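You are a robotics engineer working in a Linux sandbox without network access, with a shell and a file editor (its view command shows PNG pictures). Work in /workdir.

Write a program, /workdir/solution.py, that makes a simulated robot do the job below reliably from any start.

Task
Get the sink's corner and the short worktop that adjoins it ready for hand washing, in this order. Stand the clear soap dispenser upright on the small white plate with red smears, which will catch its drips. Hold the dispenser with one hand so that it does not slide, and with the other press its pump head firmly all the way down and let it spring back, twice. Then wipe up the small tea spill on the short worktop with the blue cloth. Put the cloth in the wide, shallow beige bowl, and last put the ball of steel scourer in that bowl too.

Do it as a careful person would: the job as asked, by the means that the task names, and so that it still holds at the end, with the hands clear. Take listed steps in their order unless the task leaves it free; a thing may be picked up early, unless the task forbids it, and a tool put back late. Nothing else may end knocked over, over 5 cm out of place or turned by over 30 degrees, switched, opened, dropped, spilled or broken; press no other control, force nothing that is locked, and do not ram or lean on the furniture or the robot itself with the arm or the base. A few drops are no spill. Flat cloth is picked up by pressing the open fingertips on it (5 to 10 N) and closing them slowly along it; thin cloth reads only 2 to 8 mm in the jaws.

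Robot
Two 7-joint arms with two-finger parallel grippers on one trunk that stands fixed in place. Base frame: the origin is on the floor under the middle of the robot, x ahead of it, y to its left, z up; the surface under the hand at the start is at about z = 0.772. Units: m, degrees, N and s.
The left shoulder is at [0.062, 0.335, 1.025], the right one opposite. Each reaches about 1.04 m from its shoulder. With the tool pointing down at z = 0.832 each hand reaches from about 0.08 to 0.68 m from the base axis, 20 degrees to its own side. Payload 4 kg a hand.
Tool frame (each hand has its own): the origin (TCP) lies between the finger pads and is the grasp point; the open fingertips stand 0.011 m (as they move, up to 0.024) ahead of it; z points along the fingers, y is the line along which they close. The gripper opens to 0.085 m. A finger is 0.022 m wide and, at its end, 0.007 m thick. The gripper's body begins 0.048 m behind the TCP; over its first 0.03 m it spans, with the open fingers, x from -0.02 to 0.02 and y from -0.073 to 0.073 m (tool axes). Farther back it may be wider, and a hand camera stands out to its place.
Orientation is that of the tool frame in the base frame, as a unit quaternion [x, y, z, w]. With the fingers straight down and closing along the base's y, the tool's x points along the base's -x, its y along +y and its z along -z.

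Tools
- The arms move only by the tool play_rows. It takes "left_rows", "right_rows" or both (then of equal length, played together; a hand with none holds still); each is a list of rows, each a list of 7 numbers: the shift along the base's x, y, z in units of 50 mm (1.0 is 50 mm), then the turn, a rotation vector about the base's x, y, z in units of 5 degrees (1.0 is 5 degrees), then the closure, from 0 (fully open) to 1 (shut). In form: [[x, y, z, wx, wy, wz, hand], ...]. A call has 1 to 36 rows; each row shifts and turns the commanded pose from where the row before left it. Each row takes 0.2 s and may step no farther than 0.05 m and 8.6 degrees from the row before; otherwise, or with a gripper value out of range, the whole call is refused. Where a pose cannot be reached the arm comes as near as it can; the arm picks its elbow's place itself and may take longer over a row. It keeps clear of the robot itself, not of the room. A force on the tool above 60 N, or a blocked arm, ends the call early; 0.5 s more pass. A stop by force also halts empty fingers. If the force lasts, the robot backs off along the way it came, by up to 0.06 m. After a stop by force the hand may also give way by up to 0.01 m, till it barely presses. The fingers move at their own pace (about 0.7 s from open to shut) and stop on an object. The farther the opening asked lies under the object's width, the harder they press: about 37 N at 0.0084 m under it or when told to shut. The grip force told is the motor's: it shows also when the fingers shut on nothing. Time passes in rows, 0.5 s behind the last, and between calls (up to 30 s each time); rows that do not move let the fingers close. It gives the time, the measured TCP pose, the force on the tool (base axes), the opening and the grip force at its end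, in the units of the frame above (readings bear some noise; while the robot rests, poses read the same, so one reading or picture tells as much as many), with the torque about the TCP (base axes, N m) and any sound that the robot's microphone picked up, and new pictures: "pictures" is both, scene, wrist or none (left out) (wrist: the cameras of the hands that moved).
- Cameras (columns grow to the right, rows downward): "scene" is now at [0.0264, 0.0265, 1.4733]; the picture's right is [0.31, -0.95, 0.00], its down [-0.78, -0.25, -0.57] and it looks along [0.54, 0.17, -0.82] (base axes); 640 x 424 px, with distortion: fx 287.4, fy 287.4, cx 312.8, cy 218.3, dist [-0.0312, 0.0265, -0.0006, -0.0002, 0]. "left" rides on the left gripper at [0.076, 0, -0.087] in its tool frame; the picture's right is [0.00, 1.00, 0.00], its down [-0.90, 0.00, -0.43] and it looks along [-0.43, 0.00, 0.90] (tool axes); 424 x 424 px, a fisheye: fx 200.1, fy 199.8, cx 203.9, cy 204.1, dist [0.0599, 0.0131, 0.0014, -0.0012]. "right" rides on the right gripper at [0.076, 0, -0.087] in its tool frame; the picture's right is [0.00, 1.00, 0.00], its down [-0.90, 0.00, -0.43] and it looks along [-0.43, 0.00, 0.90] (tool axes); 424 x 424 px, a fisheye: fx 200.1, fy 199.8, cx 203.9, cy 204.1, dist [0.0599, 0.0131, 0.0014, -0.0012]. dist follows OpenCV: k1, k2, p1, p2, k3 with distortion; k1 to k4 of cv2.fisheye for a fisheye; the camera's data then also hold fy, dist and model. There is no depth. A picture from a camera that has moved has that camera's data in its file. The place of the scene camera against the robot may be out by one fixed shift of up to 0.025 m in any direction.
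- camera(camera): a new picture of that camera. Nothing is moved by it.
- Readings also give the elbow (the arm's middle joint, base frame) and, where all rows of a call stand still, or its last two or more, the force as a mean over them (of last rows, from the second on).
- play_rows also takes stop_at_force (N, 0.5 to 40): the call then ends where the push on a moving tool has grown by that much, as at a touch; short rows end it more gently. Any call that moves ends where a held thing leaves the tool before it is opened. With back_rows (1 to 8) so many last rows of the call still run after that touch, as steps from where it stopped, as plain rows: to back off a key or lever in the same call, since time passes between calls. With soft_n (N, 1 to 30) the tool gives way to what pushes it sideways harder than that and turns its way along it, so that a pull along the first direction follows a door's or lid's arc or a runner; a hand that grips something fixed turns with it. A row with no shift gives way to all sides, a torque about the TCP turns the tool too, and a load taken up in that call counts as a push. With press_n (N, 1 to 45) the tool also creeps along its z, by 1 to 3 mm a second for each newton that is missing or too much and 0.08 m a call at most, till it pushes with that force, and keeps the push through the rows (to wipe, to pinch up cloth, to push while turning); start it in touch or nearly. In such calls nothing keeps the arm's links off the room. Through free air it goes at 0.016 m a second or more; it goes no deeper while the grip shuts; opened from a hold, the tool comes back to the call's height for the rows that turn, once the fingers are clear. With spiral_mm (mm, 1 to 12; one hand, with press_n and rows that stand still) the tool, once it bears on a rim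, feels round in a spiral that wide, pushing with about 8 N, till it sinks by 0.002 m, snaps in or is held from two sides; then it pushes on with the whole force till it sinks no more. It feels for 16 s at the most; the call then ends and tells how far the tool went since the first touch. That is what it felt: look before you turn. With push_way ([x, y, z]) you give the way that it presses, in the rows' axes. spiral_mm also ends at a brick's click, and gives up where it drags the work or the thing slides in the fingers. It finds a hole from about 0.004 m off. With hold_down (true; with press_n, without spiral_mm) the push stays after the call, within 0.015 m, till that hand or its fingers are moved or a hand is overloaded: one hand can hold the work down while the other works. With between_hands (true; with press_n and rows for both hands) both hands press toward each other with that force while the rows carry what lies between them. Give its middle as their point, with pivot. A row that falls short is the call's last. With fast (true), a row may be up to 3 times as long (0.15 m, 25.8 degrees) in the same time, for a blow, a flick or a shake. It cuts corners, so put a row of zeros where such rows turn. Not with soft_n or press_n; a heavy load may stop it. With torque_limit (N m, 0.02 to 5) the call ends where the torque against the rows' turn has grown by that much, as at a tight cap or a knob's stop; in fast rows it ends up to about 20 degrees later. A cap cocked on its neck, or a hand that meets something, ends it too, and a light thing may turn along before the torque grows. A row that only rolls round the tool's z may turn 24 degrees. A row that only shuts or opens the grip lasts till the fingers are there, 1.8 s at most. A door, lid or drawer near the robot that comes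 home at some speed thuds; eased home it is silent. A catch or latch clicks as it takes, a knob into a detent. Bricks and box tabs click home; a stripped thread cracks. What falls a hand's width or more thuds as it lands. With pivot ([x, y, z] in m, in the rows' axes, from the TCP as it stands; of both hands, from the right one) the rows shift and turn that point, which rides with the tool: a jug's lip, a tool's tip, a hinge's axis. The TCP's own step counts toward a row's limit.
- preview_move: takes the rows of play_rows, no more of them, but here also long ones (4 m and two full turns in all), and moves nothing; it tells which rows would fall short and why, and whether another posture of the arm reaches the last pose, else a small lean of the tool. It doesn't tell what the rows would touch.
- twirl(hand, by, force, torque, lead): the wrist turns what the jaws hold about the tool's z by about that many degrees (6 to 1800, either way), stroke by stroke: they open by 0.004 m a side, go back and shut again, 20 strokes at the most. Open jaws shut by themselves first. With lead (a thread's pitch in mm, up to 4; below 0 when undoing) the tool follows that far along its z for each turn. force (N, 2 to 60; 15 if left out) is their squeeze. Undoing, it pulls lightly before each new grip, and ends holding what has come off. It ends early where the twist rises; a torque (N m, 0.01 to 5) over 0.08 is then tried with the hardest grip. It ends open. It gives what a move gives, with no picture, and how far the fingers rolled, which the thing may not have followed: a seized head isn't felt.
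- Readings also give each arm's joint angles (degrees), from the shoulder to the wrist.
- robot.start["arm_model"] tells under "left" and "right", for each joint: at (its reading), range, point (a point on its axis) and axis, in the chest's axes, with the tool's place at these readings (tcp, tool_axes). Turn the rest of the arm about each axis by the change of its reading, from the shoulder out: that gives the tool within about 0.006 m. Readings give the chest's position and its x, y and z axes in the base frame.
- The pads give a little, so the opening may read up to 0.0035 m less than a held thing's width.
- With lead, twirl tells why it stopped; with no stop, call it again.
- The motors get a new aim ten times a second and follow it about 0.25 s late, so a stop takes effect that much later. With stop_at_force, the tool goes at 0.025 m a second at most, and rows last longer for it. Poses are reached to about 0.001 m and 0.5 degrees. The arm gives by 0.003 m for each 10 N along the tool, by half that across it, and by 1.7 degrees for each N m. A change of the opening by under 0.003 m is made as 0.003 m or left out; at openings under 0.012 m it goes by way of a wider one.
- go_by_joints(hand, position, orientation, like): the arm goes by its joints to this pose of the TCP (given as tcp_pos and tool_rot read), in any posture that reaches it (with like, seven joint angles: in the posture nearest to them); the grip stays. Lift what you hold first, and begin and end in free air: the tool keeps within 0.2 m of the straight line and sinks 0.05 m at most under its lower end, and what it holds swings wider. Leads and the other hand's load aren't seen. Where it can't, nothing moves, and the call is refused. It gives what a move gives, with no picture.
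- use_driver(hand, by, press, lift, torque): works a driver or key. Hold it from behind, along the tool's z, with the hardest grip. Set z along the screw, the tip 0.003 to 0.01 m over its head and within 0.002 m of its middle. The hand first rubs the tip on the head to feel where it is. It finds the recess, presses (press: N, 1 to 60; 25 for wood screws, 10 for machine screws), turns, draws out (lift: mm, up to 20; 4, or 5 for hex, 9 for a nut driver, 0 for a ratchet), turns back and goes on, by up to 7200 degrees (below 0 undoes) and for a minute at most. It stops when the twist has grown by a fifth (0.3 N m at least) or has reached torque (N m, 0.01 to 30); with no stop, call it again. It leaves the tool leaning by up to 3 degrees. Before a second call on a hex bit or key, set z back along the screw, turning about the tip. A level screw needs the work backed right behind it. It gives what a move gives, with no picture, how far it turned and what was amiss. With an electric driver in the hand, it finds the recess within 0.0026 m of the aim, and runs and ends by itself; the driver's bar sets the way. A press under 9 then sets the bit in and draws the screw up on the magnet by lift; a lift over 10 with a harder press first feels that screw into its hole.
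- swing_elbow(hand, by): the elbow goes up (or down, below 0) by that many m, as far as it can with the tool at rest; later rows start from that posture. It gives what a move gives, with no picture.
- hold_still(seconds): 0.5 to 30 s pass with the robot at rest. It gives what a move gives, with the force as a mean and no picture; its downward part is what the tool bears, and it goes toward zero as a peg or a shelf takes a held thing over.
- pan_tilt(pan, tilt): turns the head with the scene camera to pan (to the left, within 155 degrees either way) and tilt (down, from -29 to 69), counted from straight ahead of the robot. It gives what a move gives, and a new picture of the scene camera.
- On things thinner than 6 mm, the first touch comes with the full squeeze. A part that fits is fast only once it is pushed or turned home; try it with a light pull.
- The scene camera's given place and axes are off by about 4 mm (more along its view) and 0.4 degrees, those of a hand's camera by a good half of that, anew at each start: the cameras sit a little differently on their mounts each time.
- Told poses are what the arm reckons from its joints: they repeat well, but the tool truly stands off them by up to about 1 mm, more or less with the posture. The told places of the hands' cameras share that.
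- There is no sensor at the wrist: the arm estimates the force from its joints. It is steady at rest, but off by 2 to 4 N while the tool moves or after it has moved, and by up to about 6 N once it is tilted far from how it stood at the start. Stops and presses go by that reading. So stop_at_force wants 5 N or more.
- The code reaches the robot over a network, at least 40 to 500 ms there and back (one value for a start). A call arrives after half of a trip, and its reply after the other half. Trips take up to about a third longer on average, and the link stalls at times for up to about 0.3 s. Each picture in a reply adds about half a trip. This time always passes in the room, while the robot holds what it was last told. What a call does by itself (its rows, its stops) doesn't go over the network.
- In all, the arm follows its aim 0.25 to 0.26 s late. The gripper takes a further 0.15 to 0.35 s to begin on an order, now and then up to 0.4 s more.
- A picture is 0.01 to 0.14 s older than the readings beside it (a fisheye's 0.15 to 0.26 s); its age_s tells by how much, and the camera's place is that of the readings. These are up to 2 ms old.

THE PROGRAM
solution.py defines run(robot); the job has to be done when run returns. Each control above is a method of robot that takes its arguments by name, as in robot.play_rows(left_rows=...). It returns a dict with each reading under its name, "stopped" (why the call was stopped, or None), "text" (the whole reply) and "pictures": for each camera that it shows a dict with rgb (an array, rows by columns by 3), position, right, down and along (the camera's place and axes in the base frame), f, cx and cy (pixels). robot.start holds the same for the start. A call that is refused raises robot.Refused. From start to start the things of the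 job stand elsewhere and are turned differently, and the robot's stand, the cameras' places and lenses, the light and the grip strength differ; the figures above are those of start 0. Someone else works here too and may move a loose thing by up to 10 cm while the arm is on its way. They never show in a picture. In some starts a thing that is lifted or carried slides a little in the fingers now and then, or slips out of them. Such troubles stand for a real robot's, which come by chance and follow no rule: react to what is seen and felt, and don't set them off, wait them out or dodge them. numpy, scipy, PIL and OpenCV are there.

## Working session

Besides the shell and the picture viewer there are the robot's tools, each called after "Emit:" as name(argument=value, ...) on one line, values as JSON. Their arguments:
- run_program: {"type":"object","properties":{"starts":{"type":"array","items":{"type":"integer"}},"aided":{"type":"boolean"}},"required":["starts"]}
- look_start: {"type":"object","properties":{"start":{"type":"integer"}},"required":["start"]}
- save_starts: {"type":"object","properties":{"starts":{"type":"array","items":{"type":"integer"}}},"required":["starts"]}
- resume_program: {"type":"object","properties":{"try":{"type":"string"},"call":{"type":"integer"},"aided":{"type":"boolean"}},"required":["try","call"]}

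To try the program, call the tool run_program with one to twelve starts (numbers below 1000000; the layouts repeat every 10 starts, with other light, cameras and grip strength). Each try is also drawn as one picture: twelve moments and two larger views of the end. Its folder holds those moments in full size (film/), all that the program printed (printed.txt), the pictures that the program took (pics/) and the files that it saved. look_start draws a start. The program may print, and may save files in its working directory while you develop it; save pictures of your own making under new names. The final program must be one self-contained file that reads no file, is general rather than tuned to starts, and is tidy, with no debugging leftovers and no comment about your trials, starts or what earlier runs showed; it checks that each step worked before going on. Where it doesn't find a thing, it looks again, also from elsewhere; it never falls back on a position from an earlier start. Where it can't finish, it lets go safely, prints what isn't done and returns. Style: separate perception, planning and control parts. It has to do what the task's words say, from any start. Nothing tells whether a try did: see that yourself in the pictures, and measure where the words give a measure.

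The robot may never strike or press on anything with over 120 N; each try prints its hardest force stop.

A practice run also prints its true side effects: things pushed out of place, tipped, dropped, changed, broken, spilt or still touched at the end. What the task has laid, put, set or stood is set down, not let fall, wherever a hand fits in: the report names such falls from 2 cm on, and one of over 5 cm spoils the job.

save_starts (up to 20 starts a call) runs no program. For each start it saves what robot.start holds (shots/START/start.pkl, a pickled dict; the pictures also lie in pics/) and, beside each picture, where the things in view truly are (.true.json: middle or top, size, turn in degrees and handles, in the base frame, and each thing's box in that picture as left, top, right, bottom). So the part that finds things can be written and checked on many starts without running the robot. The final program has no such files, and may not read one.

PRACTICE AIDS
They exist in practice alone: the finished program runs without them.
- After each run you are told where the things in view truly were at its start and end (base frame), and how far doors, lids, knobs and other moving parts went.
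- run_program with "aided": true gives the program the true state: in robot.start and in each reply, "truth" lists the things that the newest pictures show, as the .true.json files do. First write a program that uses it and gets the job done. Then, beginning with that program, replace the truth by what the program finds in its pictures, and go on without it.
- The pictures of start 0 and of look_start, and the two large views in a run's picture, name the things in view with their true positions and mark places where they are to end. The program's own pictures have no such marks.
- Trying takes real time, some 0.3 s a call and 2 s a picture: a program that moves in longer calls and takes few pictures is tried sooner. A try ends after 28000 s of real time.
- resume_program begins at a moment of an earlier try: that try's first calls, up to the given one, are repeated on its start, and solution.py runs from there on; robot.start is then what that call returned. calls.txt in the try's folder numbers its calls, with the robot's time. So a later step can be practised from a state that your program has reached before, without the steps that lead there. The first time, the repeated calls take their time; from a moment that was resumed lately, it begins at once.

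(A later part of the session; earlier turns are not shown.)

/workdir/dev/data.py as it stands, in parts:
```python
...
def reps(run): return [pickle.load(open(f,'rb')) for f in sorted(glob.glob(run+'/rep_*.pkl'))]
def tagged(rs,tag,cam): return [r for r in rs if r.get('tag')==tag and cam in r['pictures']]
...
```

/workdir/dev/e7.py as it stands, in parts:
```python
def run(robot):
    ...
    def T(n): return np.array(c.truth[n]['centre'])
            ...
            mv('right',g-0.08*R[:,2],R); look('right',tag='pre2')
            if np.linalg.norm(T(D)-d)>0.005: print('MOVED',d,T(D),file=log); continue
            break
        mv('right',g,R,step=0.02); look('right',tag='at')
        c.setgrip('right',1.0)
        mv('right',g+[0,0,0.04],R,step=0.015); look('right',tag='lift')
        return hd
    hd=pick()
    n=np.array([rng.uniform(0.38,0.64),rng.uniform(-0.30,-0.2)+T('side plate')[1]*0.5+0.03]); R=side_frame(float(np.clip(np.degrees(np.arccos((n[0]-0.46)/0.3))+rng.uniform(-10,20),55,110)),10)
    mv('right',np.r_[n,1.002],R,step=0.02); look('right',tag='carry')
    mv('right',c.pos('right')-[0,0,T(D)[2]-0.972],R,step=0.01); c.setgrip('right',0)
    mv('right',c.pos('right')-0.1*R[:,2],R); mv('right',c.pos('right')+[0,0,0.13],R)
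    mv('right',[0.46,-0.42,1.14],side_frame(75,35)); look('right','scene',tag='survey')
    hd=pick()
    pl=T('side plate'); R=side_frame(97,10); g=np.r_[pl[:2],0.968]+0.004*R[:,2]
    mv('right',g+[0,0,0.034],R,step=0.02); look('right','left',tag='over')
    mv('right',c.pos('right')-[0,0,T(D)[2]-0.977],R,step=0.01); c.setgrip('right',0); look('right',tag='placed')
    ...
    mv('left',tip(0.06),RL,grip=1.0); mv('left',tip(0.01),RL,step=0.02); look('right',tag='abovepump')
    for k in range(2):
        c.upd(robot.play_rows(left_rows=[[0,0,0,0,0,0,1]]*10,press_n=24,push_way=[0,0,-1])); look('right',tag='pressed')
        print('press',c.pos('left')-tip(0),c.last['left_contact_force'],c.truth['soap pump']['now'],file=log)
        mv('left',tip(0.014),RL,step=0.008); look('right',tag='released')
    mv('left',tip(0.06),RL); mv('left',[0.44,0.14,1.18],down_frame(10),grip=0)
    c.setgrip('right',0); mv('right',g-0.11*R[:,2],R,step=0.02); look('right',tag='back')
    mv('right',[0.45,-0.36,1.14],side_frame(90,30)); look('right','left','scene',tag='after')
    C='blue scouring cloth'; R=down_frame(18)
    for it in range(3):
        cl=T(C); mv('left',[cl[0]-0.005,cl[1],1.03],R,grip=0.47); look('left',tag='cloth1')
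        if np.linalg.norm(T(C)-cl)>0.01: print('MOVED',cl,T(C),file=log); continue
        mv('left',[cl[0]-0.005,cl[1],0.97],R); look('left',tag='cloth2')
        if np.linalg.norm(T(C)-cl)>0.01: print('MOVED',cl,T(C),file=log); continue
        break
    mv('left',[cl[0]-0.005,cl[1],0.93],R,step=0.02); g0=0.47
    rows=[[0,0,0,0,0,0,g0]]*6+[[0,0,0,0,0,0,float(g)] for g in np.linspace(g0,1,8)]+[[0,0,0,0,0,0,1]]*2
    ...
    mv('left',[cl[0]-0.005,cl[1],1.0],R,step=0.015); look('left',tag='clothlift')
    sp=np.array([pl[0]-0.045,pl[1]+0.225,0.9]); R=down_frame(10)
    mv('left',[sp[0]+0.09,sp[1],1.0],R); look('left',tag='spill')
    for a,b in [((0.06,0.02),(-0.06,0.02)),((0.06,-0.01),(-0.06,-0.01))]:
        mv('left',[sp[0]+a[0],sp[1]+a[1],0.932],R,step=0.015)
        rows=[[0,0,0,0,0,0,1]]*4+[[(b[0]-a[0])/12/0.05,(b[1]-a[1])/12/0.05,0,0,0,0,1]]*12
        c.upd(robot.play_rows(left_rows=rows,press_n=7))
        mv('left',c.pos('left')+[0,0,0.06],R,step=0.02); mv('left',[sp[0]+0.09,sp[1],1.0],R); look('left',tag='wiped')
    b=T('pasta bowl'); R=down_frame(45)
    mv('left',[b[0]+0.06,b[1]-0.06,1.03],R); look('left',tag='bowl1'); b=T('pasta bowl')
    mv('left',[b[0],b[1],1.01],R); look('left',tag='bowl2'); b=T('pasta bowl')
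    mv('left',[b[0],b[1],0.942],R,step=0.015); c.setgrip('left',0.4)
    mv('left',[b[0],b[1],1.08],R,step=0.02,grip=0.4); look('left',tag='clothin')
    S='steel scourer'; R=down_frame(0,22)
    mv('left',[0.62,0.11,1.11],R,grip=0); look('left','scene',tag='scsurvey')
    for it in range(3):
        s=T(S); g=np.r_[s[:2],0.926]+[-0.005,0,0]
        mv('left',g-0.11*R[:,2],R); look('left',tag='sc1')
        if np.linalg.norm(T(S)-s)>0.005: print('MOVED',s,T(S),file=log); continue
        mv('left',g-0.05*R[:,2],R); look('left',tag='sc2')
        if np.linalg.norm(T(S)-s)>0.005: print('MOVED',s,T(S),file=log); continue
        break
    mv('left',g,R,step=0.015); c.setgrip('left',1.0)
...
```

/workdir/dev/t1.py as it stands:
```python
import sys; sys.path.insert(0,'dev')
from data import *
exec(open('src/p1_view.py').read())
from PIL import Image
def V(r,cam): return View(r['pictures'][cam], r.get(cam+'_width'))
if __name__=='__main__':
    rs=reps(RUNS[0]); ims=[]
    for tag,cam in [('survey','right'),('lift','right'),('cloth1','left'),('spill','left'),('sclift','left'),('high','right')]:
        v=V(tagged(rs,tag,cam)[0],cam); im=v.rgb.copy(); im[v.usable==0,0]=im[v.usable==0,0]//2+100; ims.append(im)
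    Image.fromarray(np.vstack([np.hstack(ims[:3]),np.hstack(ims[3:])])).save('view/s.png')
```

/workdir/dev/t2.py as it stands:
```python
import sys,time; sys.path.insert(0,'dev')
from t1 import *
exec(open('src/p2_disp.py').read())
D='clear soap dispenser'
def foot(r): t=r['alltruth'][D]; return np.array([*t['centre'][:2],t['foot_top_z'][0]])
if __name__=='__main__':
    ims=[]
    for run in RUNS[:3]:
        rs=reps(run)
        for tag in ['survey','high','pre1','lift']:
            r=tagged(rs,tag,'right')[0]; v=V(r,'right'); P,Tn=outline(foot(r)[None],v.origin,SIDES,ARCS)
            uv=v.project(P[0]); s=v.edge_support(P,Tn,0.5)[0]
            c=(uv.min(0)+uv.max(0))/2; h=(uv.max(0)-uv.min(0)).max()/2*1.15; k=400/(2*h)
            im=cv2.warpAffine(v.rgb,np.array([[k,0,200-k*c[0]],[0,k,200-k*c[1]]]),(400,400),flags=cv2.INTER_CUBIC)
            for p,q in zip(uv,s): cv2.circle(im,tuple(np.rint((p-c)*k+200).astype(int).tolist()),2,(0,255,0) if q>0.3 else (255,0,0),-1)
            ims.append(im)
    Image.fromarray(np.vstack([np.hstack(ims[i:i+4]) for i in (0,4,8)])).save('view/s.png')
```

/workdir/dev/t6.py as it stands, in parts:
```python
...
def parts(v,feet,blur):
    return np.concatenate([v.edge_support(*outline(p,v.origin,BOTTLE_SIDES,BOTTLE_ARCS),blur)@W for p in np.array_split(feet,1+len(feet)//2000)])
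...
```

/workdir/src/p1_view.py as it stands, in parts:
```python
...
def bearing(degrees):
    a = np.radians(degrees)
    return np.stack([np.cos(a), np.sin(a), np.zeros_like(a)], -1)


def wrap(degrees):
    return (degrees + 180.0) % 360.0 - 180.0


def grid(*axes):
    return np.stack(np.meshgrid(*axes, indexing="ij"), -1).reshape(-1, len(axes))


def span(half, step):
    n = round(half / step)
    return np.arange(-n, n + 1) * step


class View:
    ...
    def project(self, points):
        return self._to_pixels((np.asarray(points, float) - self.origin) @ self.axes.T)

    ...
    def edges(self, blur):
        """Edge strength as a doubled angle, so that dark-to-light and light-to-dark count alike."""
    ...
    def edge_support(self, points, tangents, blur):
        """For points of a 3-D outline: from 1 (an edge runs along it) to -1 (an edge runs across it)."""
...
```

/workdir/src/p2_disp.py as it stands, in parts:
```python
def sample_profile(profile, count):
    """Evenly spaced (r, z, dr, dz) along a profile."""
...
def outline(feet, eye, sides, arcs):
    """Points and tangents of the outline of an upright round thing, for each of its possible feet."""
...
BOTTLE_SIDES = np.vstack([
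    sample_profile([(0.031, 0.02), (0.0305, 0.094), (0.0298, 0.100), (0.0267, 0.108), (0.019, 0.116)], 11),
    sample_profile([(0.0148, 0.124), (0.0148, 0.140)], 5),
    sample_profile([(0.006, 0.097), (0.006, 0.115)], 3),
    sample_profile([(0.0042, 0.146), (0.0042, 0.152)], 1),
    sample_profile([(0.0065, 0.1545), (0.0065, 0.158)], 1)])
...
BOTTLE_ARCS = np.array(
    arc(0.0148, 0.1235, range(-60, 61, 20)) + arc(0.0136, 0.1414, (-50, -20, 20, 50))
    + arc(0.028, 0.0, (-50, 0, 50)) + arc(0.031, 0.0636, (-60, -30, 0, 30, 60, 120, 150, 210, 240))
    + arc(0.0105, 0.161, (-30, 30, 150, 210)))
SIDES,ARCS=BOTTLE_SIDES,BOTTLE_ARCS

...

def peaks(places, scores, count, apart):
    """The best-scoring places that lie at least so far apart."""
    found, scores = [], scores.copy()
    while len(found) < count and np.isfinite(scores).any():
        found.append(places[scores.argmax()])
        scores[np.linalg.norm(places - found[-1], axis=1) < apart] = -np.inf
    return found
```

```bash
cd /workdir && python - <<'E'
s=open('src/p2_disp.py').read()
a=s.index("SIDES,ARCS=")
b=s.index("def peaks")
s=s[:a]+'''# Which part of the outline each of those points belongs to: all parts have to be seen for a good score.
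BOTTLE_PARTS = np.repeat([0, 1, 2, 3, 4, 5, 6, 4], [11, 10, 11, 10, 11, 8, 4, 4])
NOZZLE = sample_profile([(0.012, 0.1582), (0.031, 0.1582), (0.039, 0.1550)], 12)
SIDES,ARCS=BOTTLE_SIDES,BOTTLE_ARCS


def part_score(support, parts):
    """Geometric mean over the parts of an outline, so that one long stray edge is not enough."""
    means = support @ ((parts[:, None] == np.unique(parts)) / np.bincount(parts)[np.unique(parts)])
    return np.exp(np.log(means.clip(0) + 0.05).mean(1)) - 0.05


def bottle_score(view, feet, blur):
    return np.concatenate([
        part_score(view.edge_support(*outline(some, view.origin, BOTTLE_SIDES, BOTTLE_ARCS), blur), BOTTLE_PARTS)
        for some in np.array_split(feet, 1 + len(feet) // 2000)])


def nozzle_scores(view, foot, azimuths):
    r, z, dr, dz = NOZZLE.T
    out = bearing(azimuths)[:, None]
    middle = foot + out * r[:, None] + UP * z[:, None]
    along = out * dr[:, None] + UP * dz[:, None]
    sight = middle - view.origin
    across = np.cross(along, sight / np.linalg.norm(sight, axis=-1, keepdims=True))
    seen = np.linalg.norm(across, axis=-1, keepdims=True)
    sides = [(view.edge_support(middle + s * RN * across / seen, along, 0.6) * seen[..., 0]).mean(1) for s in (-1, 1)]
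    return (sides[0] + sides[1]) / 4 + np.minimum(*sides) / 2
RN=0.0028

'''+s[b:]
open('src/p2_disp.py','w').write(s)
E
cat > dev/t7.py <<'E'
import sys,time; sys.path.insert(0,'dev')
from t2 import *
import t2
G=grid(span(0.006,0.001),span(0.006,0.001),span(0.003,0.001))
az=np.arange(0,360,3.)
cases=[]
for run in RUNS:
    rs=reps(run)
    for k in (0,1):
        vs=[]
        for tag in ['survey','high','pre1','pre2','at']:
            r=tagged(rs,tag,'right')[k]; v=V(r,'right'); f=foot(r); b=f+G[bottle_score(v,f+G,0.6).argmax()]; vs.append((v,b))
        cases.append((run[-2:],vs,r['alltruth'][D]['yaw']-61))
for rn,z0 in [(0.0028,0),(0.0024,0),(0.0032,0),(0.0028,0.0008),(0.0028,-0.0008),(0.0028,-0.0016)]:
    t2.RN=rn; S=np.array([[nozzle_scores(v,b+[0,0,z0],az) for v,b in vs] for n,vs,y in cases]); Y=np.array([c[2] for c in cases])
    print(rn,z0,np.mean([s[:,np.abs(wrap(az-y)).argmin()] for s,y in zip(S,Y)],0).round(2))
    for sel in ([0],[1],[2],[1,2],[0,1,2],[0,1,2,3],[2,3,4]):
        s=S[:,sel].mean(1); e=wrap(az[s.argmax(1)]-Y); m=[a.max()/max(a[np.abs(wrap(az-az[a.argmax()]))>25].max(),1e-3) for a in s]
        if z0==0 and rn==0.0028 or sel==[0,1,2,3]: print('  ',sel,e.round().astype(int).tolist(),np.sort(m)[:4].round(2))
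E
time python dev/t7.py
```

```text
0.0028 0 [0.3  0.23 0.17 0.1  0.06]
   [0] [-124, 1, 2, -7, -133, 1, -1, 0, -5, -2, -2, -5, 52, 2, 1, -4, -7, -10, -2, 2] [1.09 1.15 1.5  1.52]
   [1] [5, -5, -1, 8, -106, -2, -4, 0, -5, -5, -2, -2, -5, -4, -8, 8, -7, -7, -8, -7] [1.24 1.45 1.47 1.49]
   [2] [2, -74, -52, 68, -178, 70, -7, -9, -95, -23, 154, 106, -47, 8, -44, 8, -67, 95, -14, -13] [1.01 1.03 1.04 1.12]
   [1, 2] [5, -2, -4, -4, -166, -2, -7, 0, -5, -14, -2, -2, -5, -4, -8, 8, -67, -1, -8, -7] [1.05 1.21 1.24 1.34]
   [0, 1, 2] [5, -2, -1, -7, 2, -2, -4, 0, -5, -5, -2, -2, -5, -4, -8, -10, -7, -1, -5, -7] [1.09 1.36 1.42 1.56]
   [0, 1, 2, 3] [2, -2, -1, -4, -4, -2, -4, 0, -5, -5, -2, -2, -5, -4, -8, -10, -7, -1, -5, -7] [1.01 1.08 1.2  1.6 ]
   [2, 3, 4] [-1, -2, -160, 68, 179, -2, -7, -9, -95, -23, -2, -2, -56, -70, -53, 8, -67, 95, -11, -13] [1.03 1.17 1.2  1.21]
0.0024 0 [0.3  0.24 0.17 0.11 0.07]
   [0, 1, 2, 3] [-1, -2, 2, -4, 2, 1, -1, 0, -5, -5, -2, -2, 4, 5, -5, 8, -7, -10, -8, -7] [1.01 1.07 1.09 1.77]
0.0032 0 [0.28 0.21 0.17 0.08 0.08]
   [0, 1, 2, 3] [-1, -2, -1, -4, -4, -2, -4, 0, -5, -2, -2, -5, -5, -4, -5, -7, -7, -1, -8, -4] [1.04 1.11 1.38 1.39]
0.0028 0.0008 [0.3  0.25 0.19 0.13 0.09]
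   [0, 1, 2, 3] [2, -5, -4, -7, -4, 1, -1, 3, -5, -5, -2, -2, 4, -1, -5, -7, -7, -1, -2, -4] [1.04 1.21 1.22 1.66]
0.0028 -0.0008 [0.28 0.2  0.14 0.05 0.05]
   [0, 1, 2, 3] [8, 1, 2, -4, -7, -2, -4, -3, -2, -2, -5, -5, -8, -7, -8, -10, -7, -1, -8, -10] [1.04 1.08 1.15 1.18]
0.0028 -0.0016 [0.25 0.17 0.11 0.   0.01]
   [0, 1, 2, 3] [11, -2, 2, -4, -1, -2, -7, -6, -2, -2, -5, -5, -59, -7, -8, -10, -7, -1, -11, -10] [1.08 1.09 1.18 1.21]
real	0m4.531s
user	0m3.956s
sys	0m0.664s
```

```bash
cd /workdir && cat > dev/t8.py <<'E'
import sys,time; sys.path.insert(0,'dev')
from t2 import *
G=grid(span(0.006,0.001),span(0.006,0.001),span(0.003,0.001))
side=[];top=[];hard=[]
for run in RUNS:
    rs=reps(run)
    for tag,k in [('pre2',0),('pre2',1),('at',0),('at',1),('high',0),('high',1),('survey2',0)]:
        r=tagged(rs,tag,'right')[k]; v=V(r,'right'); f=foot(r); b=f+G[bottle_score(v,f+G,0.6).argmax()]; y=r['alltruth'][D]['yaw']-61
        u=bearing(y); e=(v.origin-b)*[1,1,0]; e/=np.linalg.norm(e)
        X,Z=np.meshgrid(np.arange(-0.015,0.05,0.0002),np.arange(0.175,0.135,-0.0002))
        if tag in('pre2','at'):
            if abs(u@e)>0.6: continue
            P=b+X[...,None]*u+Z[...,None]*UP; L=side
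        else:
            P=b+X[...,None]*u+(Z[...,None]-0.155)*np.cross(UP,u)+0.158*UP; L=top
        uv=v.project(P).astype(np.float32)
        L.append((cv2.remap(np.linalg.norm(v.edges(0.3),axis=2),uv[...,0]*2+.5,uv[...,1]*2+.5,cv2.INTER_LINEAR),cv2.remap(v.rgb,uv[...,0],uv[...,1],cv2.INTER_CUBIC)))
rows=[]
for L in (side,top):
    im=cv2.cvtColor((np.mean([a[0] for a in L],0)*300).clip(0,255).astype(np.uint8),cv2.COLOR_GRAY2RGB)
    for x in np.arange(0,0.041,0.01):
        for z in (0.15,0.155,0.16): cv2.circle(im,(int((x+0.015)/0.0002),int((0.175-z)/0.0002)),1,(255,0,0),-1)
    l=[im]+[a[1] for a in L[:14]]
    rows+=[np.hstack(l[i:i+5]) for i in (0,5,10) if len(l)>=i+5]
Image.fromarray(np.vstack(rows)).save('view/s.png')
E
time python dev/t8.py
```

```text
real	0m5.076s
user	0m4.670s
sys	0m0.416s
```

View /workdir/view/s.png

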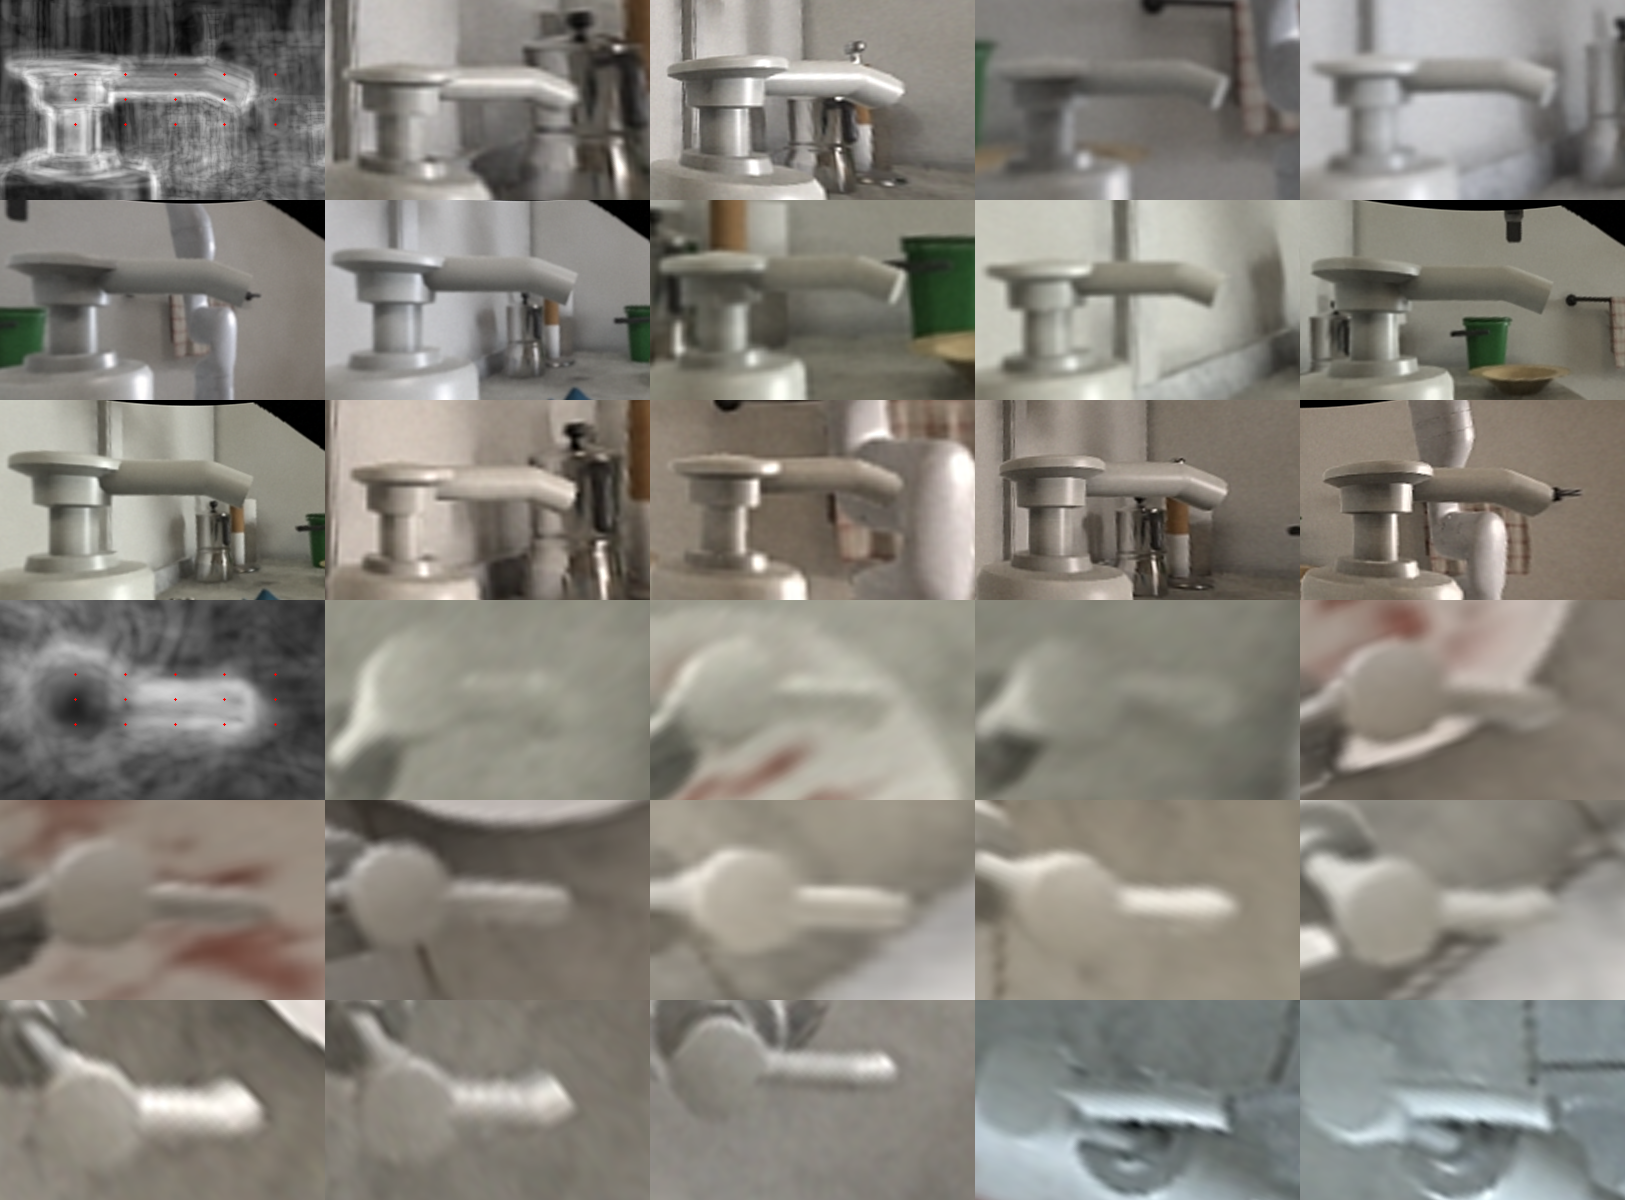

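```bash
cd /workdir && python - <<'E'
s=open('src/p2_disp.py').read()
s=s.replace("[(0.012, 0.1582), (0.031, 0.1582), (0.039, 0.1550)], 12","[(0.011, 0.159), (0.027, 0.159), (0.034, 0.156)], 12")
a=s.index("def nozzle_scores"); b=s.index("def peaks")
s=s[:a]+'''def nozzle_scores(view, foot, azimuths):
    """How well the picture bears out each direction of the nozzle."""
    r, z, dr, dz = NOZZLE.T
    out = bearing(azimuths)[:, None]
    along = out * dr[:, None] + UP * dz[:, None]
    scores = []
    for shift in grid(span(SH, SH), span(SH, SH)) @ view.axes[:2]:
        middle = foot + shift + out * r[:, None] + UP * z[:, None]
        sight = middle - view.origin
        across = np.cross(along, sight / np.linalg.norm(sight, axis=-1, keepdims=True))
        seen = np.linalg.norm(across, axis=-1)
        across /= seen[..., None]
        sides = [(view.edge_support(middle + s * RN * across, along, 0.6) * seen).mean(1) for s in (-1, 1)]
        tip = view.edge_support(middle[:, -1] + 0.0015 * along[:, -1], across[:, -1], 0.6)
        scores.append(WS*(sides[0] + sides[1]) + np.minimum(*sides) * WM + tip * WT)
    return np.max(scores, 0)
RN=0.0032;SH=0.0008;WS=0.2;WM=0.5;WT=0.1

'''+s[b:]
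open('src/p2_disp.py','w').write(s)
s=open('dev/t7.py').read()
a=s.index("for rn,z0")
s=s[:a]+'''
for prm in [{},{'RN':0.0028},{'RN':0.0036},{'SH':0.0004},{'SH':0.0012},{'WT':0.0},{'WT':0.25},{'WS':0.45,'WM':0},{'WS':0,'WM':0.9}]:
    old={k:getattr(t2,k) for k in prm}
    for k in prm: setattr(t2,k,prm[k])
    S=np.array([[nozzle_scores(v,b,az) for v,b in vs] for n,vs,y in cases]); Y=np.array([c[2] for c in cases])
    print(prm,np.mean([s[:,np.abs(wrap(az-y)).argmin()] for s,y in zip(S,Y)],0).round(2))
    for sel in ([0],[1],[2],[0,1],[0,1,2],[0,1,2,3],[2,3,4]):
        s=S[:,sel].mean(1); e=wrap(az[s.argmax(1)]-Y); m=[a.max()/max(a[np.abs(wrap(az-az[a.argmax()]))>30].max(),1e-3) for a in s]
        if not prm or sel==[0,1,2]: print('  ',sel,e.round().astype(int).tolist(),np.sort(m)[:4].round(2))
    for k in prm: setattr(t2,k,old[k])
'''
open('dev/t7.py','w').write(s)
E
python dev/t7.py
```

```text
{} [0.4  0.35 0.28 0.24 0.17]
   [0] [-124, -2, 2, -7, -133, 1, -1, 0, -5, -2, 1, -2, 4, -1, 4, -4, -4, -4, -2, 2] [1.33 1.38 1.54 1.72]
   [1] [2, -5, -4, -4, -4, 1, -1, 0, -8, -8, -2, 1, -8, -4, -5, -4, -1, -1, -2, 2] [1.15 1.31 1.43 1.74]
   [2] [2, -71, 101, 89, 170, 94, 2, 3, -8, 1, 160, 4, -11, 11, 7, 5, -70, 98, 4, 2] [1.05 1.07 1.11 1.18]
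   [0, 1] [-121, -2, -1, -7, -4, 1, -1, 0, -2, -5, -2, 1, -8, -1, -2, -4, -4, -1, -2, 2] [1.08 1.2  1.6  1.89]
   [0, 1, 2] [2, -2, -7, -7, -1, 1, -1, 0, -8, -2, 1, 1, -11, -4, -2, -4, -4, -1, -2, 2] [1.06 1.27 1.59 1.7 ]
   [0, 1, 2, 3] [-10, -5, -7, -7, -4, 1, -1, 0, -2, -2, 1, 1, -11, -4, -2, -4, -4, -1, -2, 2] [1.07 1.4  1.84 2.01]
   [2, 3, 4] [-10, -8, -7, 77, -172, 4, 2, 0, -5, 1, 1, 4, -8, 11, -5, 8, -67, 95, 4, 5] [1.02 1.08 1.13 1.17]
{'RN': 0.0028} [0.42 0.36 0.29 0.26 0.16]
   [0, 1, 2] [2, -2, -7, -7, 2, 1, -1, 0, -5, -5, 1, 1, -11, -1, -2, -7, -4, -1, -2, 5] [1.02 1.64 1.67 1.7 ]
{'RN': 0.0036} [0.37 0.33 0.28 0.21 0.14]
   [0, 1, 2] [-10, -2, -7, -7, -4, 1, -1, 0, -2, -2, 1, 1, -8, -1, 1, -7, -4, -1, -2, 2] [1.08 1.11 1.24 1.46]
{'SH': 0.0004} [0.37 0.31 0.27 0.21 0.13]
   [0, 1, 2] [-7, -2, -1, -7, -136, 1, -1, 0, -5, -5, 1, 1, -8, -4, -2, -7, -4, -1, -2, 2] [1.07 1.39 1.76 1.86]
{'SH': 0.0012} [0.41 0.37 0.29 0.25 0.19]
   [0, 1, 2] [2, -5, -7, -7, -4, 1, 2, -3, -2, -2, 1, 1, -11, -4, 1, -4, -4, -1, -2, -1] [1.13 1.22 1.44 1.58]
{'WT': 0.0} [0.37 0.33 0.26 0.22 0.17]
   [0, 1, 2] [2, -2, -1, -4, -1, 1, -1, 0, -2, -2, -2, 1, -8, -1, -2, -4, -4, -4, -5, -1] [1.24 1.28 1.37 1.74]
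{'WT': 0.25} [0.44 0.4  0.34 0.3  0.23]
   [0, 1, 2] [-10, -5, -7, -10, -139, 1, -1, 0, -8, -2, 1, 1, -11, -1, -2, -4, -4, -1, -2, 2] [1.08 1.16 1.45 1.49]
{'WS': 0.45, 'WM': 0} [0.42 0.38 0.32 0.28 0.21]
   [0, 1, 2] [-7, -5, -7, -10, -136, 1, -1, 0, -2, -2, 1, 1, -11, -4, -2, -4, -4, -1, -2, 2] [1.01 1.1  1.4  1.41]
{'WS': 0, 'WM': 0.9} [0.38 0.34 0.26 0.22 0.15]
   [0, 1, 2] [2, -2, -7, -7, -1, 1, -1, 0, -8, -2, 1, 1, -8, -1, -5, -4, -4, -1, -2, 2] [1.13 1.32 1.74 1.93]
```

```bash
cd /workdir && sed -i 's/^RN=0.0032;SH=0.0008;WS=0.2;WM=0.5;WT=0.1/RN=0.003;SH=0.0008;WS=0.15;WM=0.65;WT=0.05/' src/p2_disp.py && cat > src/p3_top.py <<'E'
class TopView:
    """A picture redrawn as seen from straight above, with colours taken relative to the bare worktop."""

    CELL = 0.002
    CORNER = np.array([0.18, -0.45])
    SHAPE = (360, 580)

    def __init__(self, view, height=TOP):
        self.view = view
        points = self.places(height)
        uv = view.project(points).astype(np.float32)
        sight = points - view.origin
        steep = -sight[..., 2] > 0.3 * np.linalg.norm(sight, axis=-1)
        self.seen = steep & (cv2.remap(view.usable, uv[..., 0], uv[..., 1], cv2.INTER_NEAREST) > 0)
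        rgb = cv2.remap(view.rgb, uv[..., 0], uv[..., 1], cv2.INTER_LINEAR).astype(np.float32)
        light = np.log(rgb + 6)
        tone = np.dstack([light[..., 0] - light[..., 1], light[..., 2] - light[..., 1], light.mean(2)])
        bare = self.seen & (np.abs(points[..., 0] - 0.55) < 0.22)
        tone -= np.median(tone[bare], 0)
        self.red, self.blue, self.bright = np.moveaxis(tone * self.seen[..., None], 2, 0)

    def places(self, height):
        xy = self.CORNER + self.CELL * np.moveaxis(np.indices(self.SHAPE), 0, 2)
        return np.dstack([xy, np.full(self.SHAPE, height)])
E
cat > dev/t9.py <<'E'
import sys,time; sys.path.insert(0,'dev')
from t2 import *
exec(open('src/p3_top.py').read())
def show(t):
    im=np.dstack([128+t.red*400,128+t.bright*120,128+t.blue*250]).clip(0,255).astype(np.uint8)*t.seen[...,None]
    return im[::-1,::-1]
if __name__=='__main__':
    rows=[]
    for run in RUNS[0::3]:
        rs=reps(run)
        rows.append(np.hstack([show(TopView(V(tagged(rs,tag,cam)[0],cam))) for tag,cam in [('survey','left'),('survey','right'),('scsurvey','left')]]))
    Image.fromarray(np.vstack(rows)).save('view/s.png')
E
python dev/t9.py
```

```text
(no output)
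```

View /workdir/view/s.png

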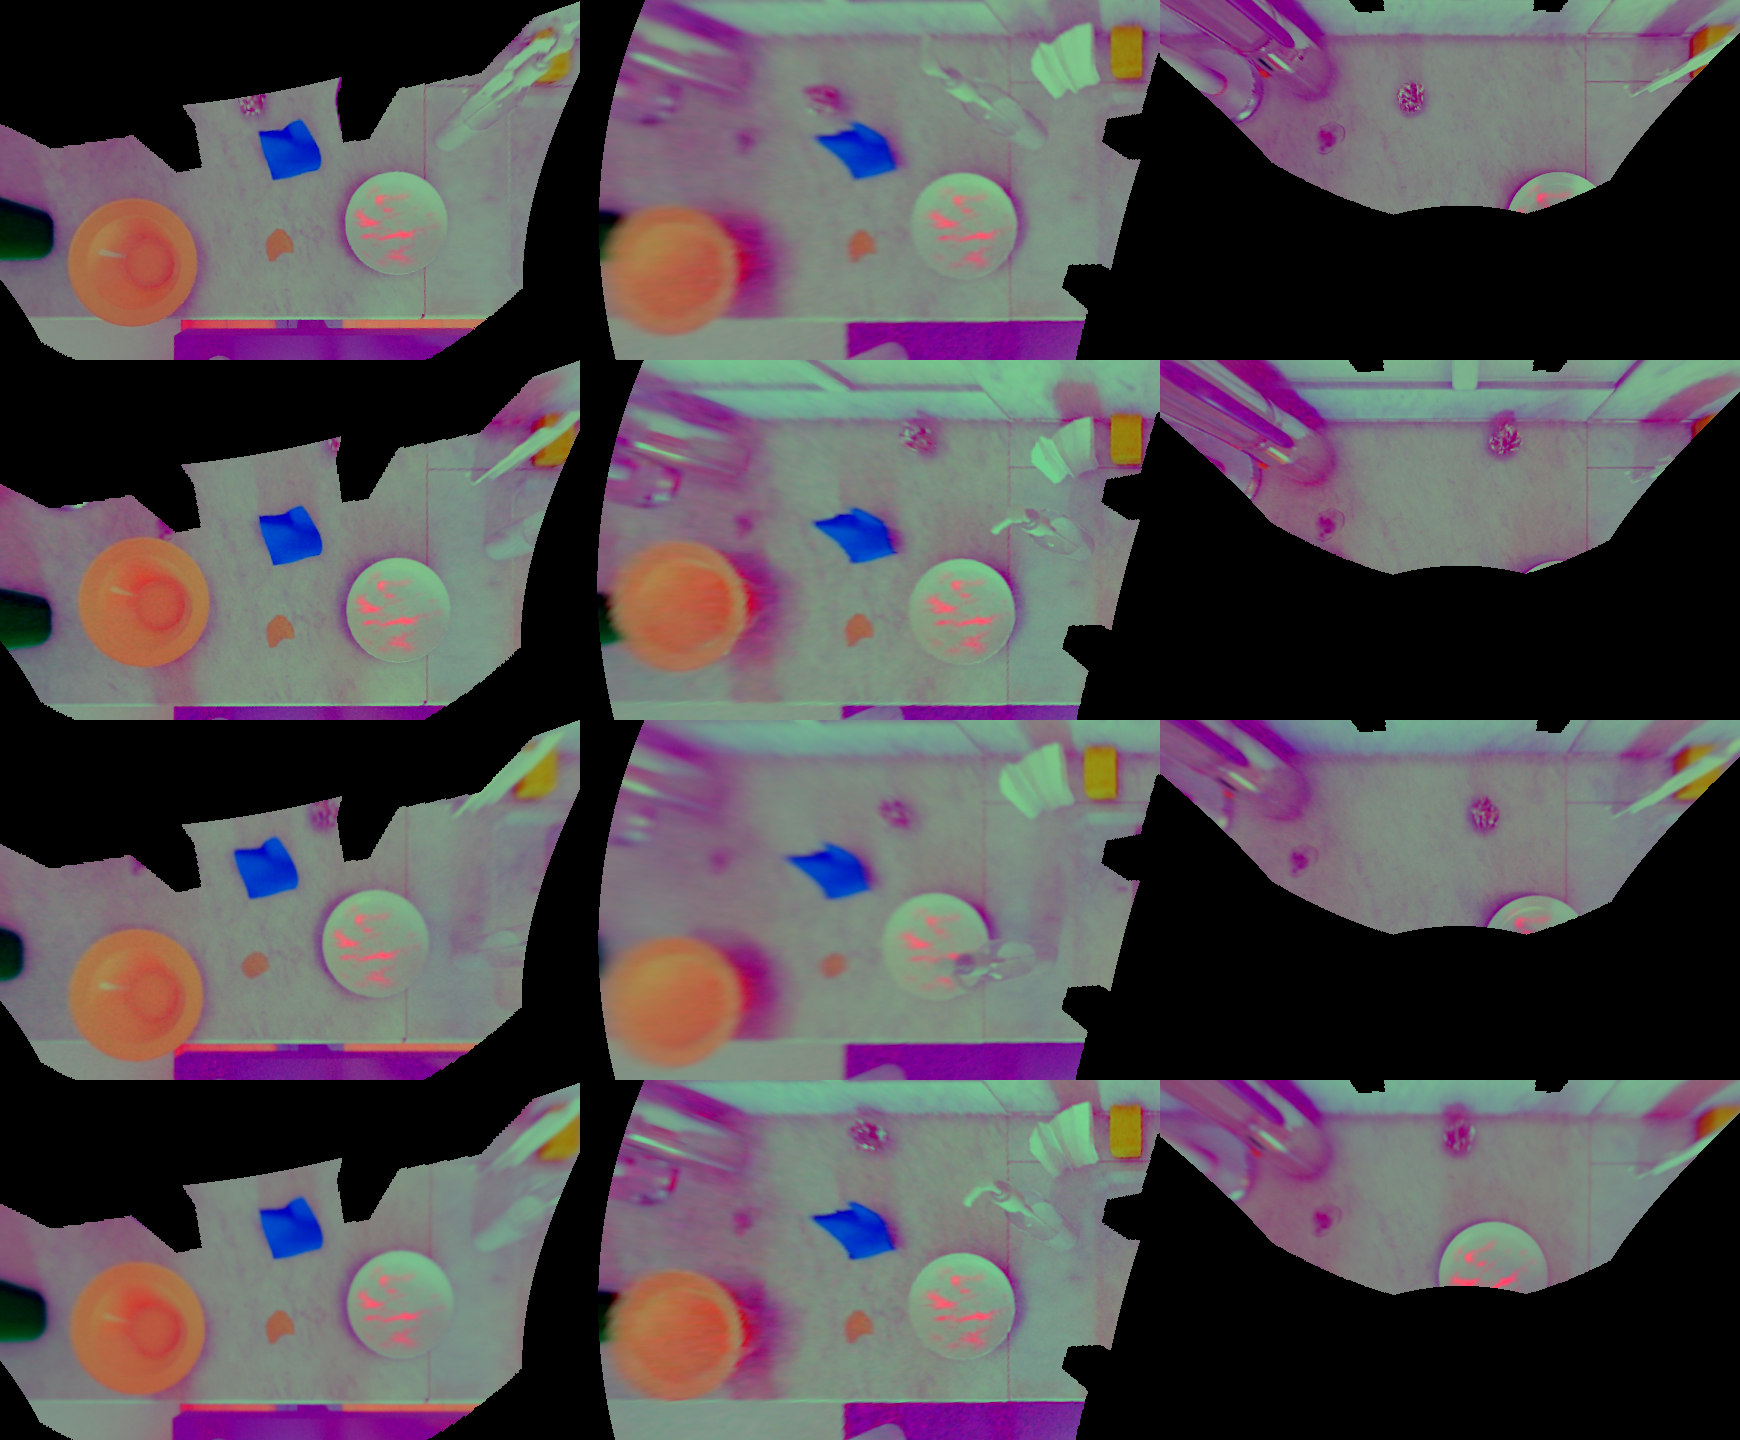

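```bash
cd /workdir && cat > src/p3_top.py <<'E'
PLATE_RADIUS, PLATE_RIM, PLATE_FLOOR = 0.100, TOP + 0.020, TOP + 0.006
BOWL_RADIUS, BOWL_RIM, BOWL_FLOOR = 0.115, TOP + 0.045, TOP + 0.009


class TopView:
    """A picture redrawn as seen from straight above, with colours taken relative to the bare worktop."""

    CELL = 0.002
    CORNER = np.array([0.16, -0.45])
    SHAPE = (380, 600)

    def __init__(self, view, height):
        xy = self.CORNER + self.CELL * np.moveaxis(np.indices(self.SHAPE), 0, 2)
        self.xy = xy
        points = np.dstack([xy, np.full(self.SHAPE, height)])
        u, v = np.moveaxis(view.project(points).astype(np.float32), 2, 0)
        sight = points - view.origin
        steep = -sight[..., 2] > 0.3 * np.linalg.norm(sight, axis=-1)
        self.seen = steep & (cv2.remap(view.usable, u, v, cv2.INTER_NEAREST) > 0)
        light = np.log(cv2.remap(view.rgb, u, v, cv2.INTER_LINEAR).astype(np.float32) + 6)
        tone = np.dstack([light[..., 0] - light[..., 1], light[..., 2] - light[..., 1], light.mean(2)])
        bare = self.seen & (np.abs(tone[..., 0] - tone[..., 1]) < 0.35) & (np.abs(xy[..., 0] - 0.55) < 0.25)
        if bare.any():
            tone -= np.median(tone[bare], 0)
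        tone *= self.seen[..., None]
        self.red, self.blue = np.moveaxis(cv2.GaussianBlur(tone[..., :2], (0, 0), 0.8), 2, 0)
        self.bright = tone[..., 2]

    def ring_mean(self, values, inner, outer):
        """At each cell, the mean of the values between two distances from it."""
        n = round(outer / self.CELL)
        r = np.hypot(*np.mgrid[-n:n + 1, -n:n + 1]) * self.CELL
        kernel = ((r >= inner) & (r <= outer)).astype(np.float32)
        return cv2.filter2D(values.astype(np.float32), -1, kernel / kernel.sum(), borderType=cv2.BORDER_CONSTANT)

    def best(self, scores):
        at = np.unravel_index(scores.argmax(), self.SHAPE)
        return self.xy[at], scores[at]

    def within(self, centre, radius):
        return np.linalg.norm(self.xy - centre[:2], axis=2) < radius

    def blobs(self, mask, least_area):
        """The connected parts of a mask, largest first."""
        count, labels, stats, _ = cv2.connectedComponentsWithStats(mask.astype(np.uint8))
        order = sorted(range(1, count), key=lambda i: -stats[i, cv2.CC_STAT_AREA])
        return [labels == i for i in order if stats[i, cv2.CC_STAT_AREA] * self.CELL ** 2 >= least_area]

    def grown(self, mask, by):
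        size = 2 * round(by / self.CELL) + 1
        return cv2.dilate(mask.astype(np.uint8), cv2.getStructuringElement(cv2.MORPH_ELLIPSE, (size, size))) > 0

    @property
    def is_blue(self):
        return self.blue - self.red > 0.4

    @property
    def is_tan(self):
        return (self.red - self.blue > 0.22) & (self.blue < -0.13) & (self.red > -0.06)

    @property
    def is_smear(self):
        return (self.red > 0.14) & (self.blue > -0.5 * self.red) & (self.bright > -0.5)


def find_plate(view):
    top = TopView(view, PLATE_RIM)
    smeared = top.ring_mean(top.is_smear, 0, 0.07)
    pale = top.ring_mean(top.seen & ~top.is_tan & (top.bright > -0.15), 0, 0.08)
    rough, amount = top.best(smeared * (pale > 0.5))
    if amount < 0.01:
        return None
    angles = np.arange(0, 360, 6.0)
    centres = np.r_[rough, PLATE_RIM] + grid(span(0.07, 0.002), span(0.07, 0.002), [0])
    support = view.edge_support(centres[:, None] + PLATE_RADIUS * bearing(angles), bearing(angles + 90), 0.8)
    scores = support.mean(1)
    return centres[scores.argmax(), :2], scores.max(), amount


def find_bowl(view):
    top = TopView(view, BOWL_RIM)
    signed = np.where(top.is_tan, 1, -1) * (top.seen & ~top.is_blue)
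    scores = (top.ring_mean(signed, BOWL_RADIUS - 0.02, BOWL_RADIUS)
              - top.ring_mean(signed, BOWL_RADIUS, BOWL_RADIUS + 0.02)) / 2
    return top.best(scores)


def find_cloth(view):
    top = TopView(view, TOP + 0.006)
    for blob in top.blobs(top.is_blue, 0.002):
        cells = top.xy[blob]
        whole = top.seen[top.grown(blob, 0.004)].mean()
        return cells.mean(0), cv2.minAreaRect(cells.astype(np.float32)), len(cells) * top.CELL ** 2, whole


def scourer_scores(view):
    top = TopView(view, TOP + 0.017)
    inside = ~top.grown(~top.seen, 0.008)
    grain = np.abs(top.bright - cv2.GaussianBlur(top.bright, (0, 0), 2.0)).clip(0, 0.25) * inside
    return top, top.ring_mean(grain, 0, 0.024) - top.ring_mean(grain, 0.04, 0.055), grain
E
cat > dev/t10.py <<'E'
import sys,time; sys.path.insert(0,'dev')
from t9 import *
R=[reps(run) for run in RUNS]
def table(name,thing,cases,fn):
    print(name)
    for tag,cam in cases:
        out=[]
        for rs in R:
            r=tagged(rs,tag,cam)[0]; o=fn(V(r,cam))
            out.append('  --  ' if o is None else '%3.0f/'%(1000*np.linalg.norm(o[0]-T(r,thing)[:2]))+'/'.join('%.2f'%a for a in o[1:]))
        print(' %-9s%-6s'%(tag,cam),' '.join(out))
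table('plate','side plate',[('survey','left'),('survey','right'),('over','left'),('after','left'),('after','right'),('high','right'),('spill','left'),('bowl2','left'),('survey','scene')],find_plate)
table('bowl','pasta bowl',[('survey','left'),('survey','right'),('bowl1','left'),('bowl2','left'),('clothin','left'),('bowl3','left'),('bowl4','left'),('end','left'),('sc1','left'),('scsurvey','scene')],find_bowl)
def fc(v):
    o=find_cloth(v); return o and (o[0],o[2]*100,o[3])
table('cloth','blue scouring cloth',[('survey','left'),('survey','right'),('cloth1','left'),('cloth2','left'),('clothin','left'),('end','left')],fc)
def fs(v):
    top,s,g=scourer_scores(v); p,a=top.best(s); return p,a,(s*~top.within(p,0.06)).max()
table('scourer','steel scourer',[('survey','right'),('scsurvey','left'),('sc1','left'),('sc2','left'),('end','left'),('scsurvey','scene')],fs)
E
time python dev/t10.py
```

```text
plate
 survey   left     9/0.49/0.13   3/0.68/0.16   6/0.68/0.13   2/0.58/0.16   2/0.62/0.14   3/0.68/0.14   4/0.68/0.15   1/0.68/0.16   2/0.73/0.15   3/0.69/0.14
 survey   right    2/0.65/0.14   4/0.51/0.17   5/0.70/0.15   2/0.64/0.17   6/0.59/0.17   1/0.63/0.15   2/0.56/0.09   5/0.52/0.16   6/0.40/0.15   4/0.62/0.18
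 over     left     4/0.41/0.11   3/0.50/0.12   4/0.49/0.11   2/0.48/0.12   1/0.51/0.12   3/0.48/0.12   2/0.47/0.11   1/0.52/0.13   2/0.56/0.12   2/0.77/0.15
 after    left     4/0.46/0.09   4/0.60/0.10   6/0.57/0.08   2/0.54/0.11   2/0.54/0.10   3/0.61/0.08   3/0.57/0.10   2/0.60/0.11   2/0.60/0.10   2/0.79/0.15
 after    right    1/0.55/0.05   4/0.59/0.07   5/0.60/0.06   4/0.55/0.07   6/0.53/0.07   1/0.53/0.07   3/0.58/0.05   4/0.56/0.06   4/0.51/0.06   6/0.54/0.09
 high     right    4/0.40/0.15   2/0.48/0.18   6/0.57/0.16   2/0.65/0.18   6/0.45/0.18   1/0.38/0.15   1/0.58/0.12   4/0.50/0.17   4/0.46/0.14   4/0.67/0.18
 spill    left     8/0.28/0.08   4/0.38/0.07   4/0.41/0.07   2/0.35/0.08   2/0.36/0.08   3/0.40/0.07   4/0.40/0.08   0/0.38/0.08   0/0.41/0.08   3/0.50/0.15
 bowl2    left     --     --     --     --     --     --     --     --     --     --  
 survey   scene    7/0.53/0.15  21/0.63/0.17   8/0.74/0.15  21/0.57/0.16  12/0.61/0.15  30/0.42/0.16   6/0.63/0.18   4/0.60/0.19  14/0.49/0.17  15/0.50/0.17
bowl
 survey   left     3/0.81   1/0.91  10/0.86   2/0.90   6/0.85   6/0.88   1/0.95   1/0.96   9/0.86   5/0.95
 survey   right   13/0.69   6/0.37   4/0.63   6/0.72  12/0.67  11/0.80   9/0.73   9/0.57   8/0.56   5/0.74
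 bowl1    left     8/0.52   1/0.57   8/0.59   4/0.59   5/0.56   4/0.59   1/0.61   2/0.59   7/0.55   4/0.64
 bowl2    left     7/0.49   2/0.58   4/0.59   2/0.61   4/0.55   1/0.62   3/0.62   1/0.61   4/0.56   2/0.64
 clothin  left     6/0.59   4/0.69   3/0.69   2/0.75   2/0.64   5/0.75   3/0.74   1/0.72   1/0.66   2/0.81
 bowl3    left    10/0.29   1/0.32   5/0.32   3/0.32   7/0.31   2/0.31   1/0.32   1/0.34   7/0.32   2/0.33
 bowl4    left     7/0.45   1/0.51   4/0.51   2/0.51   5/0.49   1/0.54   3/0.53   1/0.53   4/0.50   2/0.55
 end      left     6/0.64   5/0.77   3/0.75   2/0.79   4/0.68   5/0.81   3/0.80   1/0.77   2/0.72   2/0.87
 sc1      left   548/0.10 410/0.08 374/0.08 371/0.08 349/0.08 790/0.09 781/0.12 274/0.08 812/0.12 296/0.08
 scsurvey scene   13/0.76  14/0.55  11/0.92  17/0.88  21/0.87  30/0.80  13/0.76  10/0.44  23/0.52  29/0.69
cloth
 survey   left     2/0.96/1.00   5/0.97/1.00   9/0.95/1.00   2/0.97/1.00   4/0.98/1.00   8/0.97/1.00   5/0.98/1.00   3/1.00/1.00   7/0.97/1.00   4/0.98/1.00
 survey   right    7/0.89/1.00  14/0.93/1.00  15/0.92/1.00  12/0.92/1.00  21/1.00/1.00   9/0.92/1.00  10/0.86/1.00  13/0.91/1.00  23/0.97/1.00  13/0.94/1.00
 cloth1   left     2/0.94/0.99   2/0.99/0.99   7/0.98/0.99   1/0.99/0.99   3/0.97/0.99   5/0.98/0.99   5/1.02/0.99   3/1.02/0.99   5/0.98/0.99   8/0.84/0.99
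 cloth2   left     6/0.77/0.95   7/0.84/0.95  11/0.84/0.94   7/0.82/0.94   6/0.80/0.94  10/0.83/0.95   8/0.87/0.94   7/0.85/0.94   7/0.82/0.94   4/0.68/0.94
 clothin  left    11/0.87/1.00   9/0.94/1.00   7/1.01/1.00  12/0.94/1.00  11/0.90/1.00   5/0.88/1.00  10/0.94/1.00  12/0.93/1.00  14/0.95/1.00  11/0.93/1.00
 end      left    19/0.70/1.00  19/0.69/1.00  16/0.69/1.00  19/0.70/1.00  17/0.71/1.00   8/0.61/1.00  19/0.70/1.00  19/0.74/1.00  19/0.71/1.00  15/0.65/1.00
scourer
 survey   right  642/0.07/0.06   7/0.09/0.07 601/0.07/0.06 531/0.12/0.09   8/0.12/0.07   1/0.10/0.07 555/0.07/0.05 653/0.07/0.07 250/0.08/0.07  11/0.10/0.07
 scsurvey left     5/0.17/0.10  12/0.13/0.08  15/0.09/0.07   7/0.14/0.07   6/0.14/0.08   9/0.14/0.09   9/0.12/0.07   9/0.14/0.09   8/0.13/0.08   7/0.09/0.05
 sc1      left     5/0.17/0.11   8/0.15/0.04  11/0.12/0.06   7/0.14/0.07   6/0.16/0.06  13/0.16/0.07  10/0.14/0.06   2/0.16/0.07   8/0.14/0.07  12/0.12/0.06
 sc2      left     7/0.17/0.09  14/0.15/0.04  13/0.14/0.04  14/0.15/0.05   4/0.16/0.05  13/0.16/0.03   7/0.15/0.02   4/0.16/0.07   9/0.16/0.04  10/0.14/0.04
 end      left     6/0.14/0.10  10/0.13/0.10  15/0.12/0.09   5/0.14/0.11  11/0.15/0.09  11/0.12/0.10   8/0.12/0.10   9/0.14/0.09  13/0.15/0.10   9/0.11/0.07
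 scsurvey scene    5/0.14/0.11 712/0.16/0.10 577/0.10/0.09 587/0.12/0.10 394/0.10/0.10  29/0.15/0.11 683/0.14/0.14 790/0.15/0.15 701/0.14/0.11  23/0.12/0.11
real	0m21.275s
user	0m17.774s
sys	0m3.294s
```

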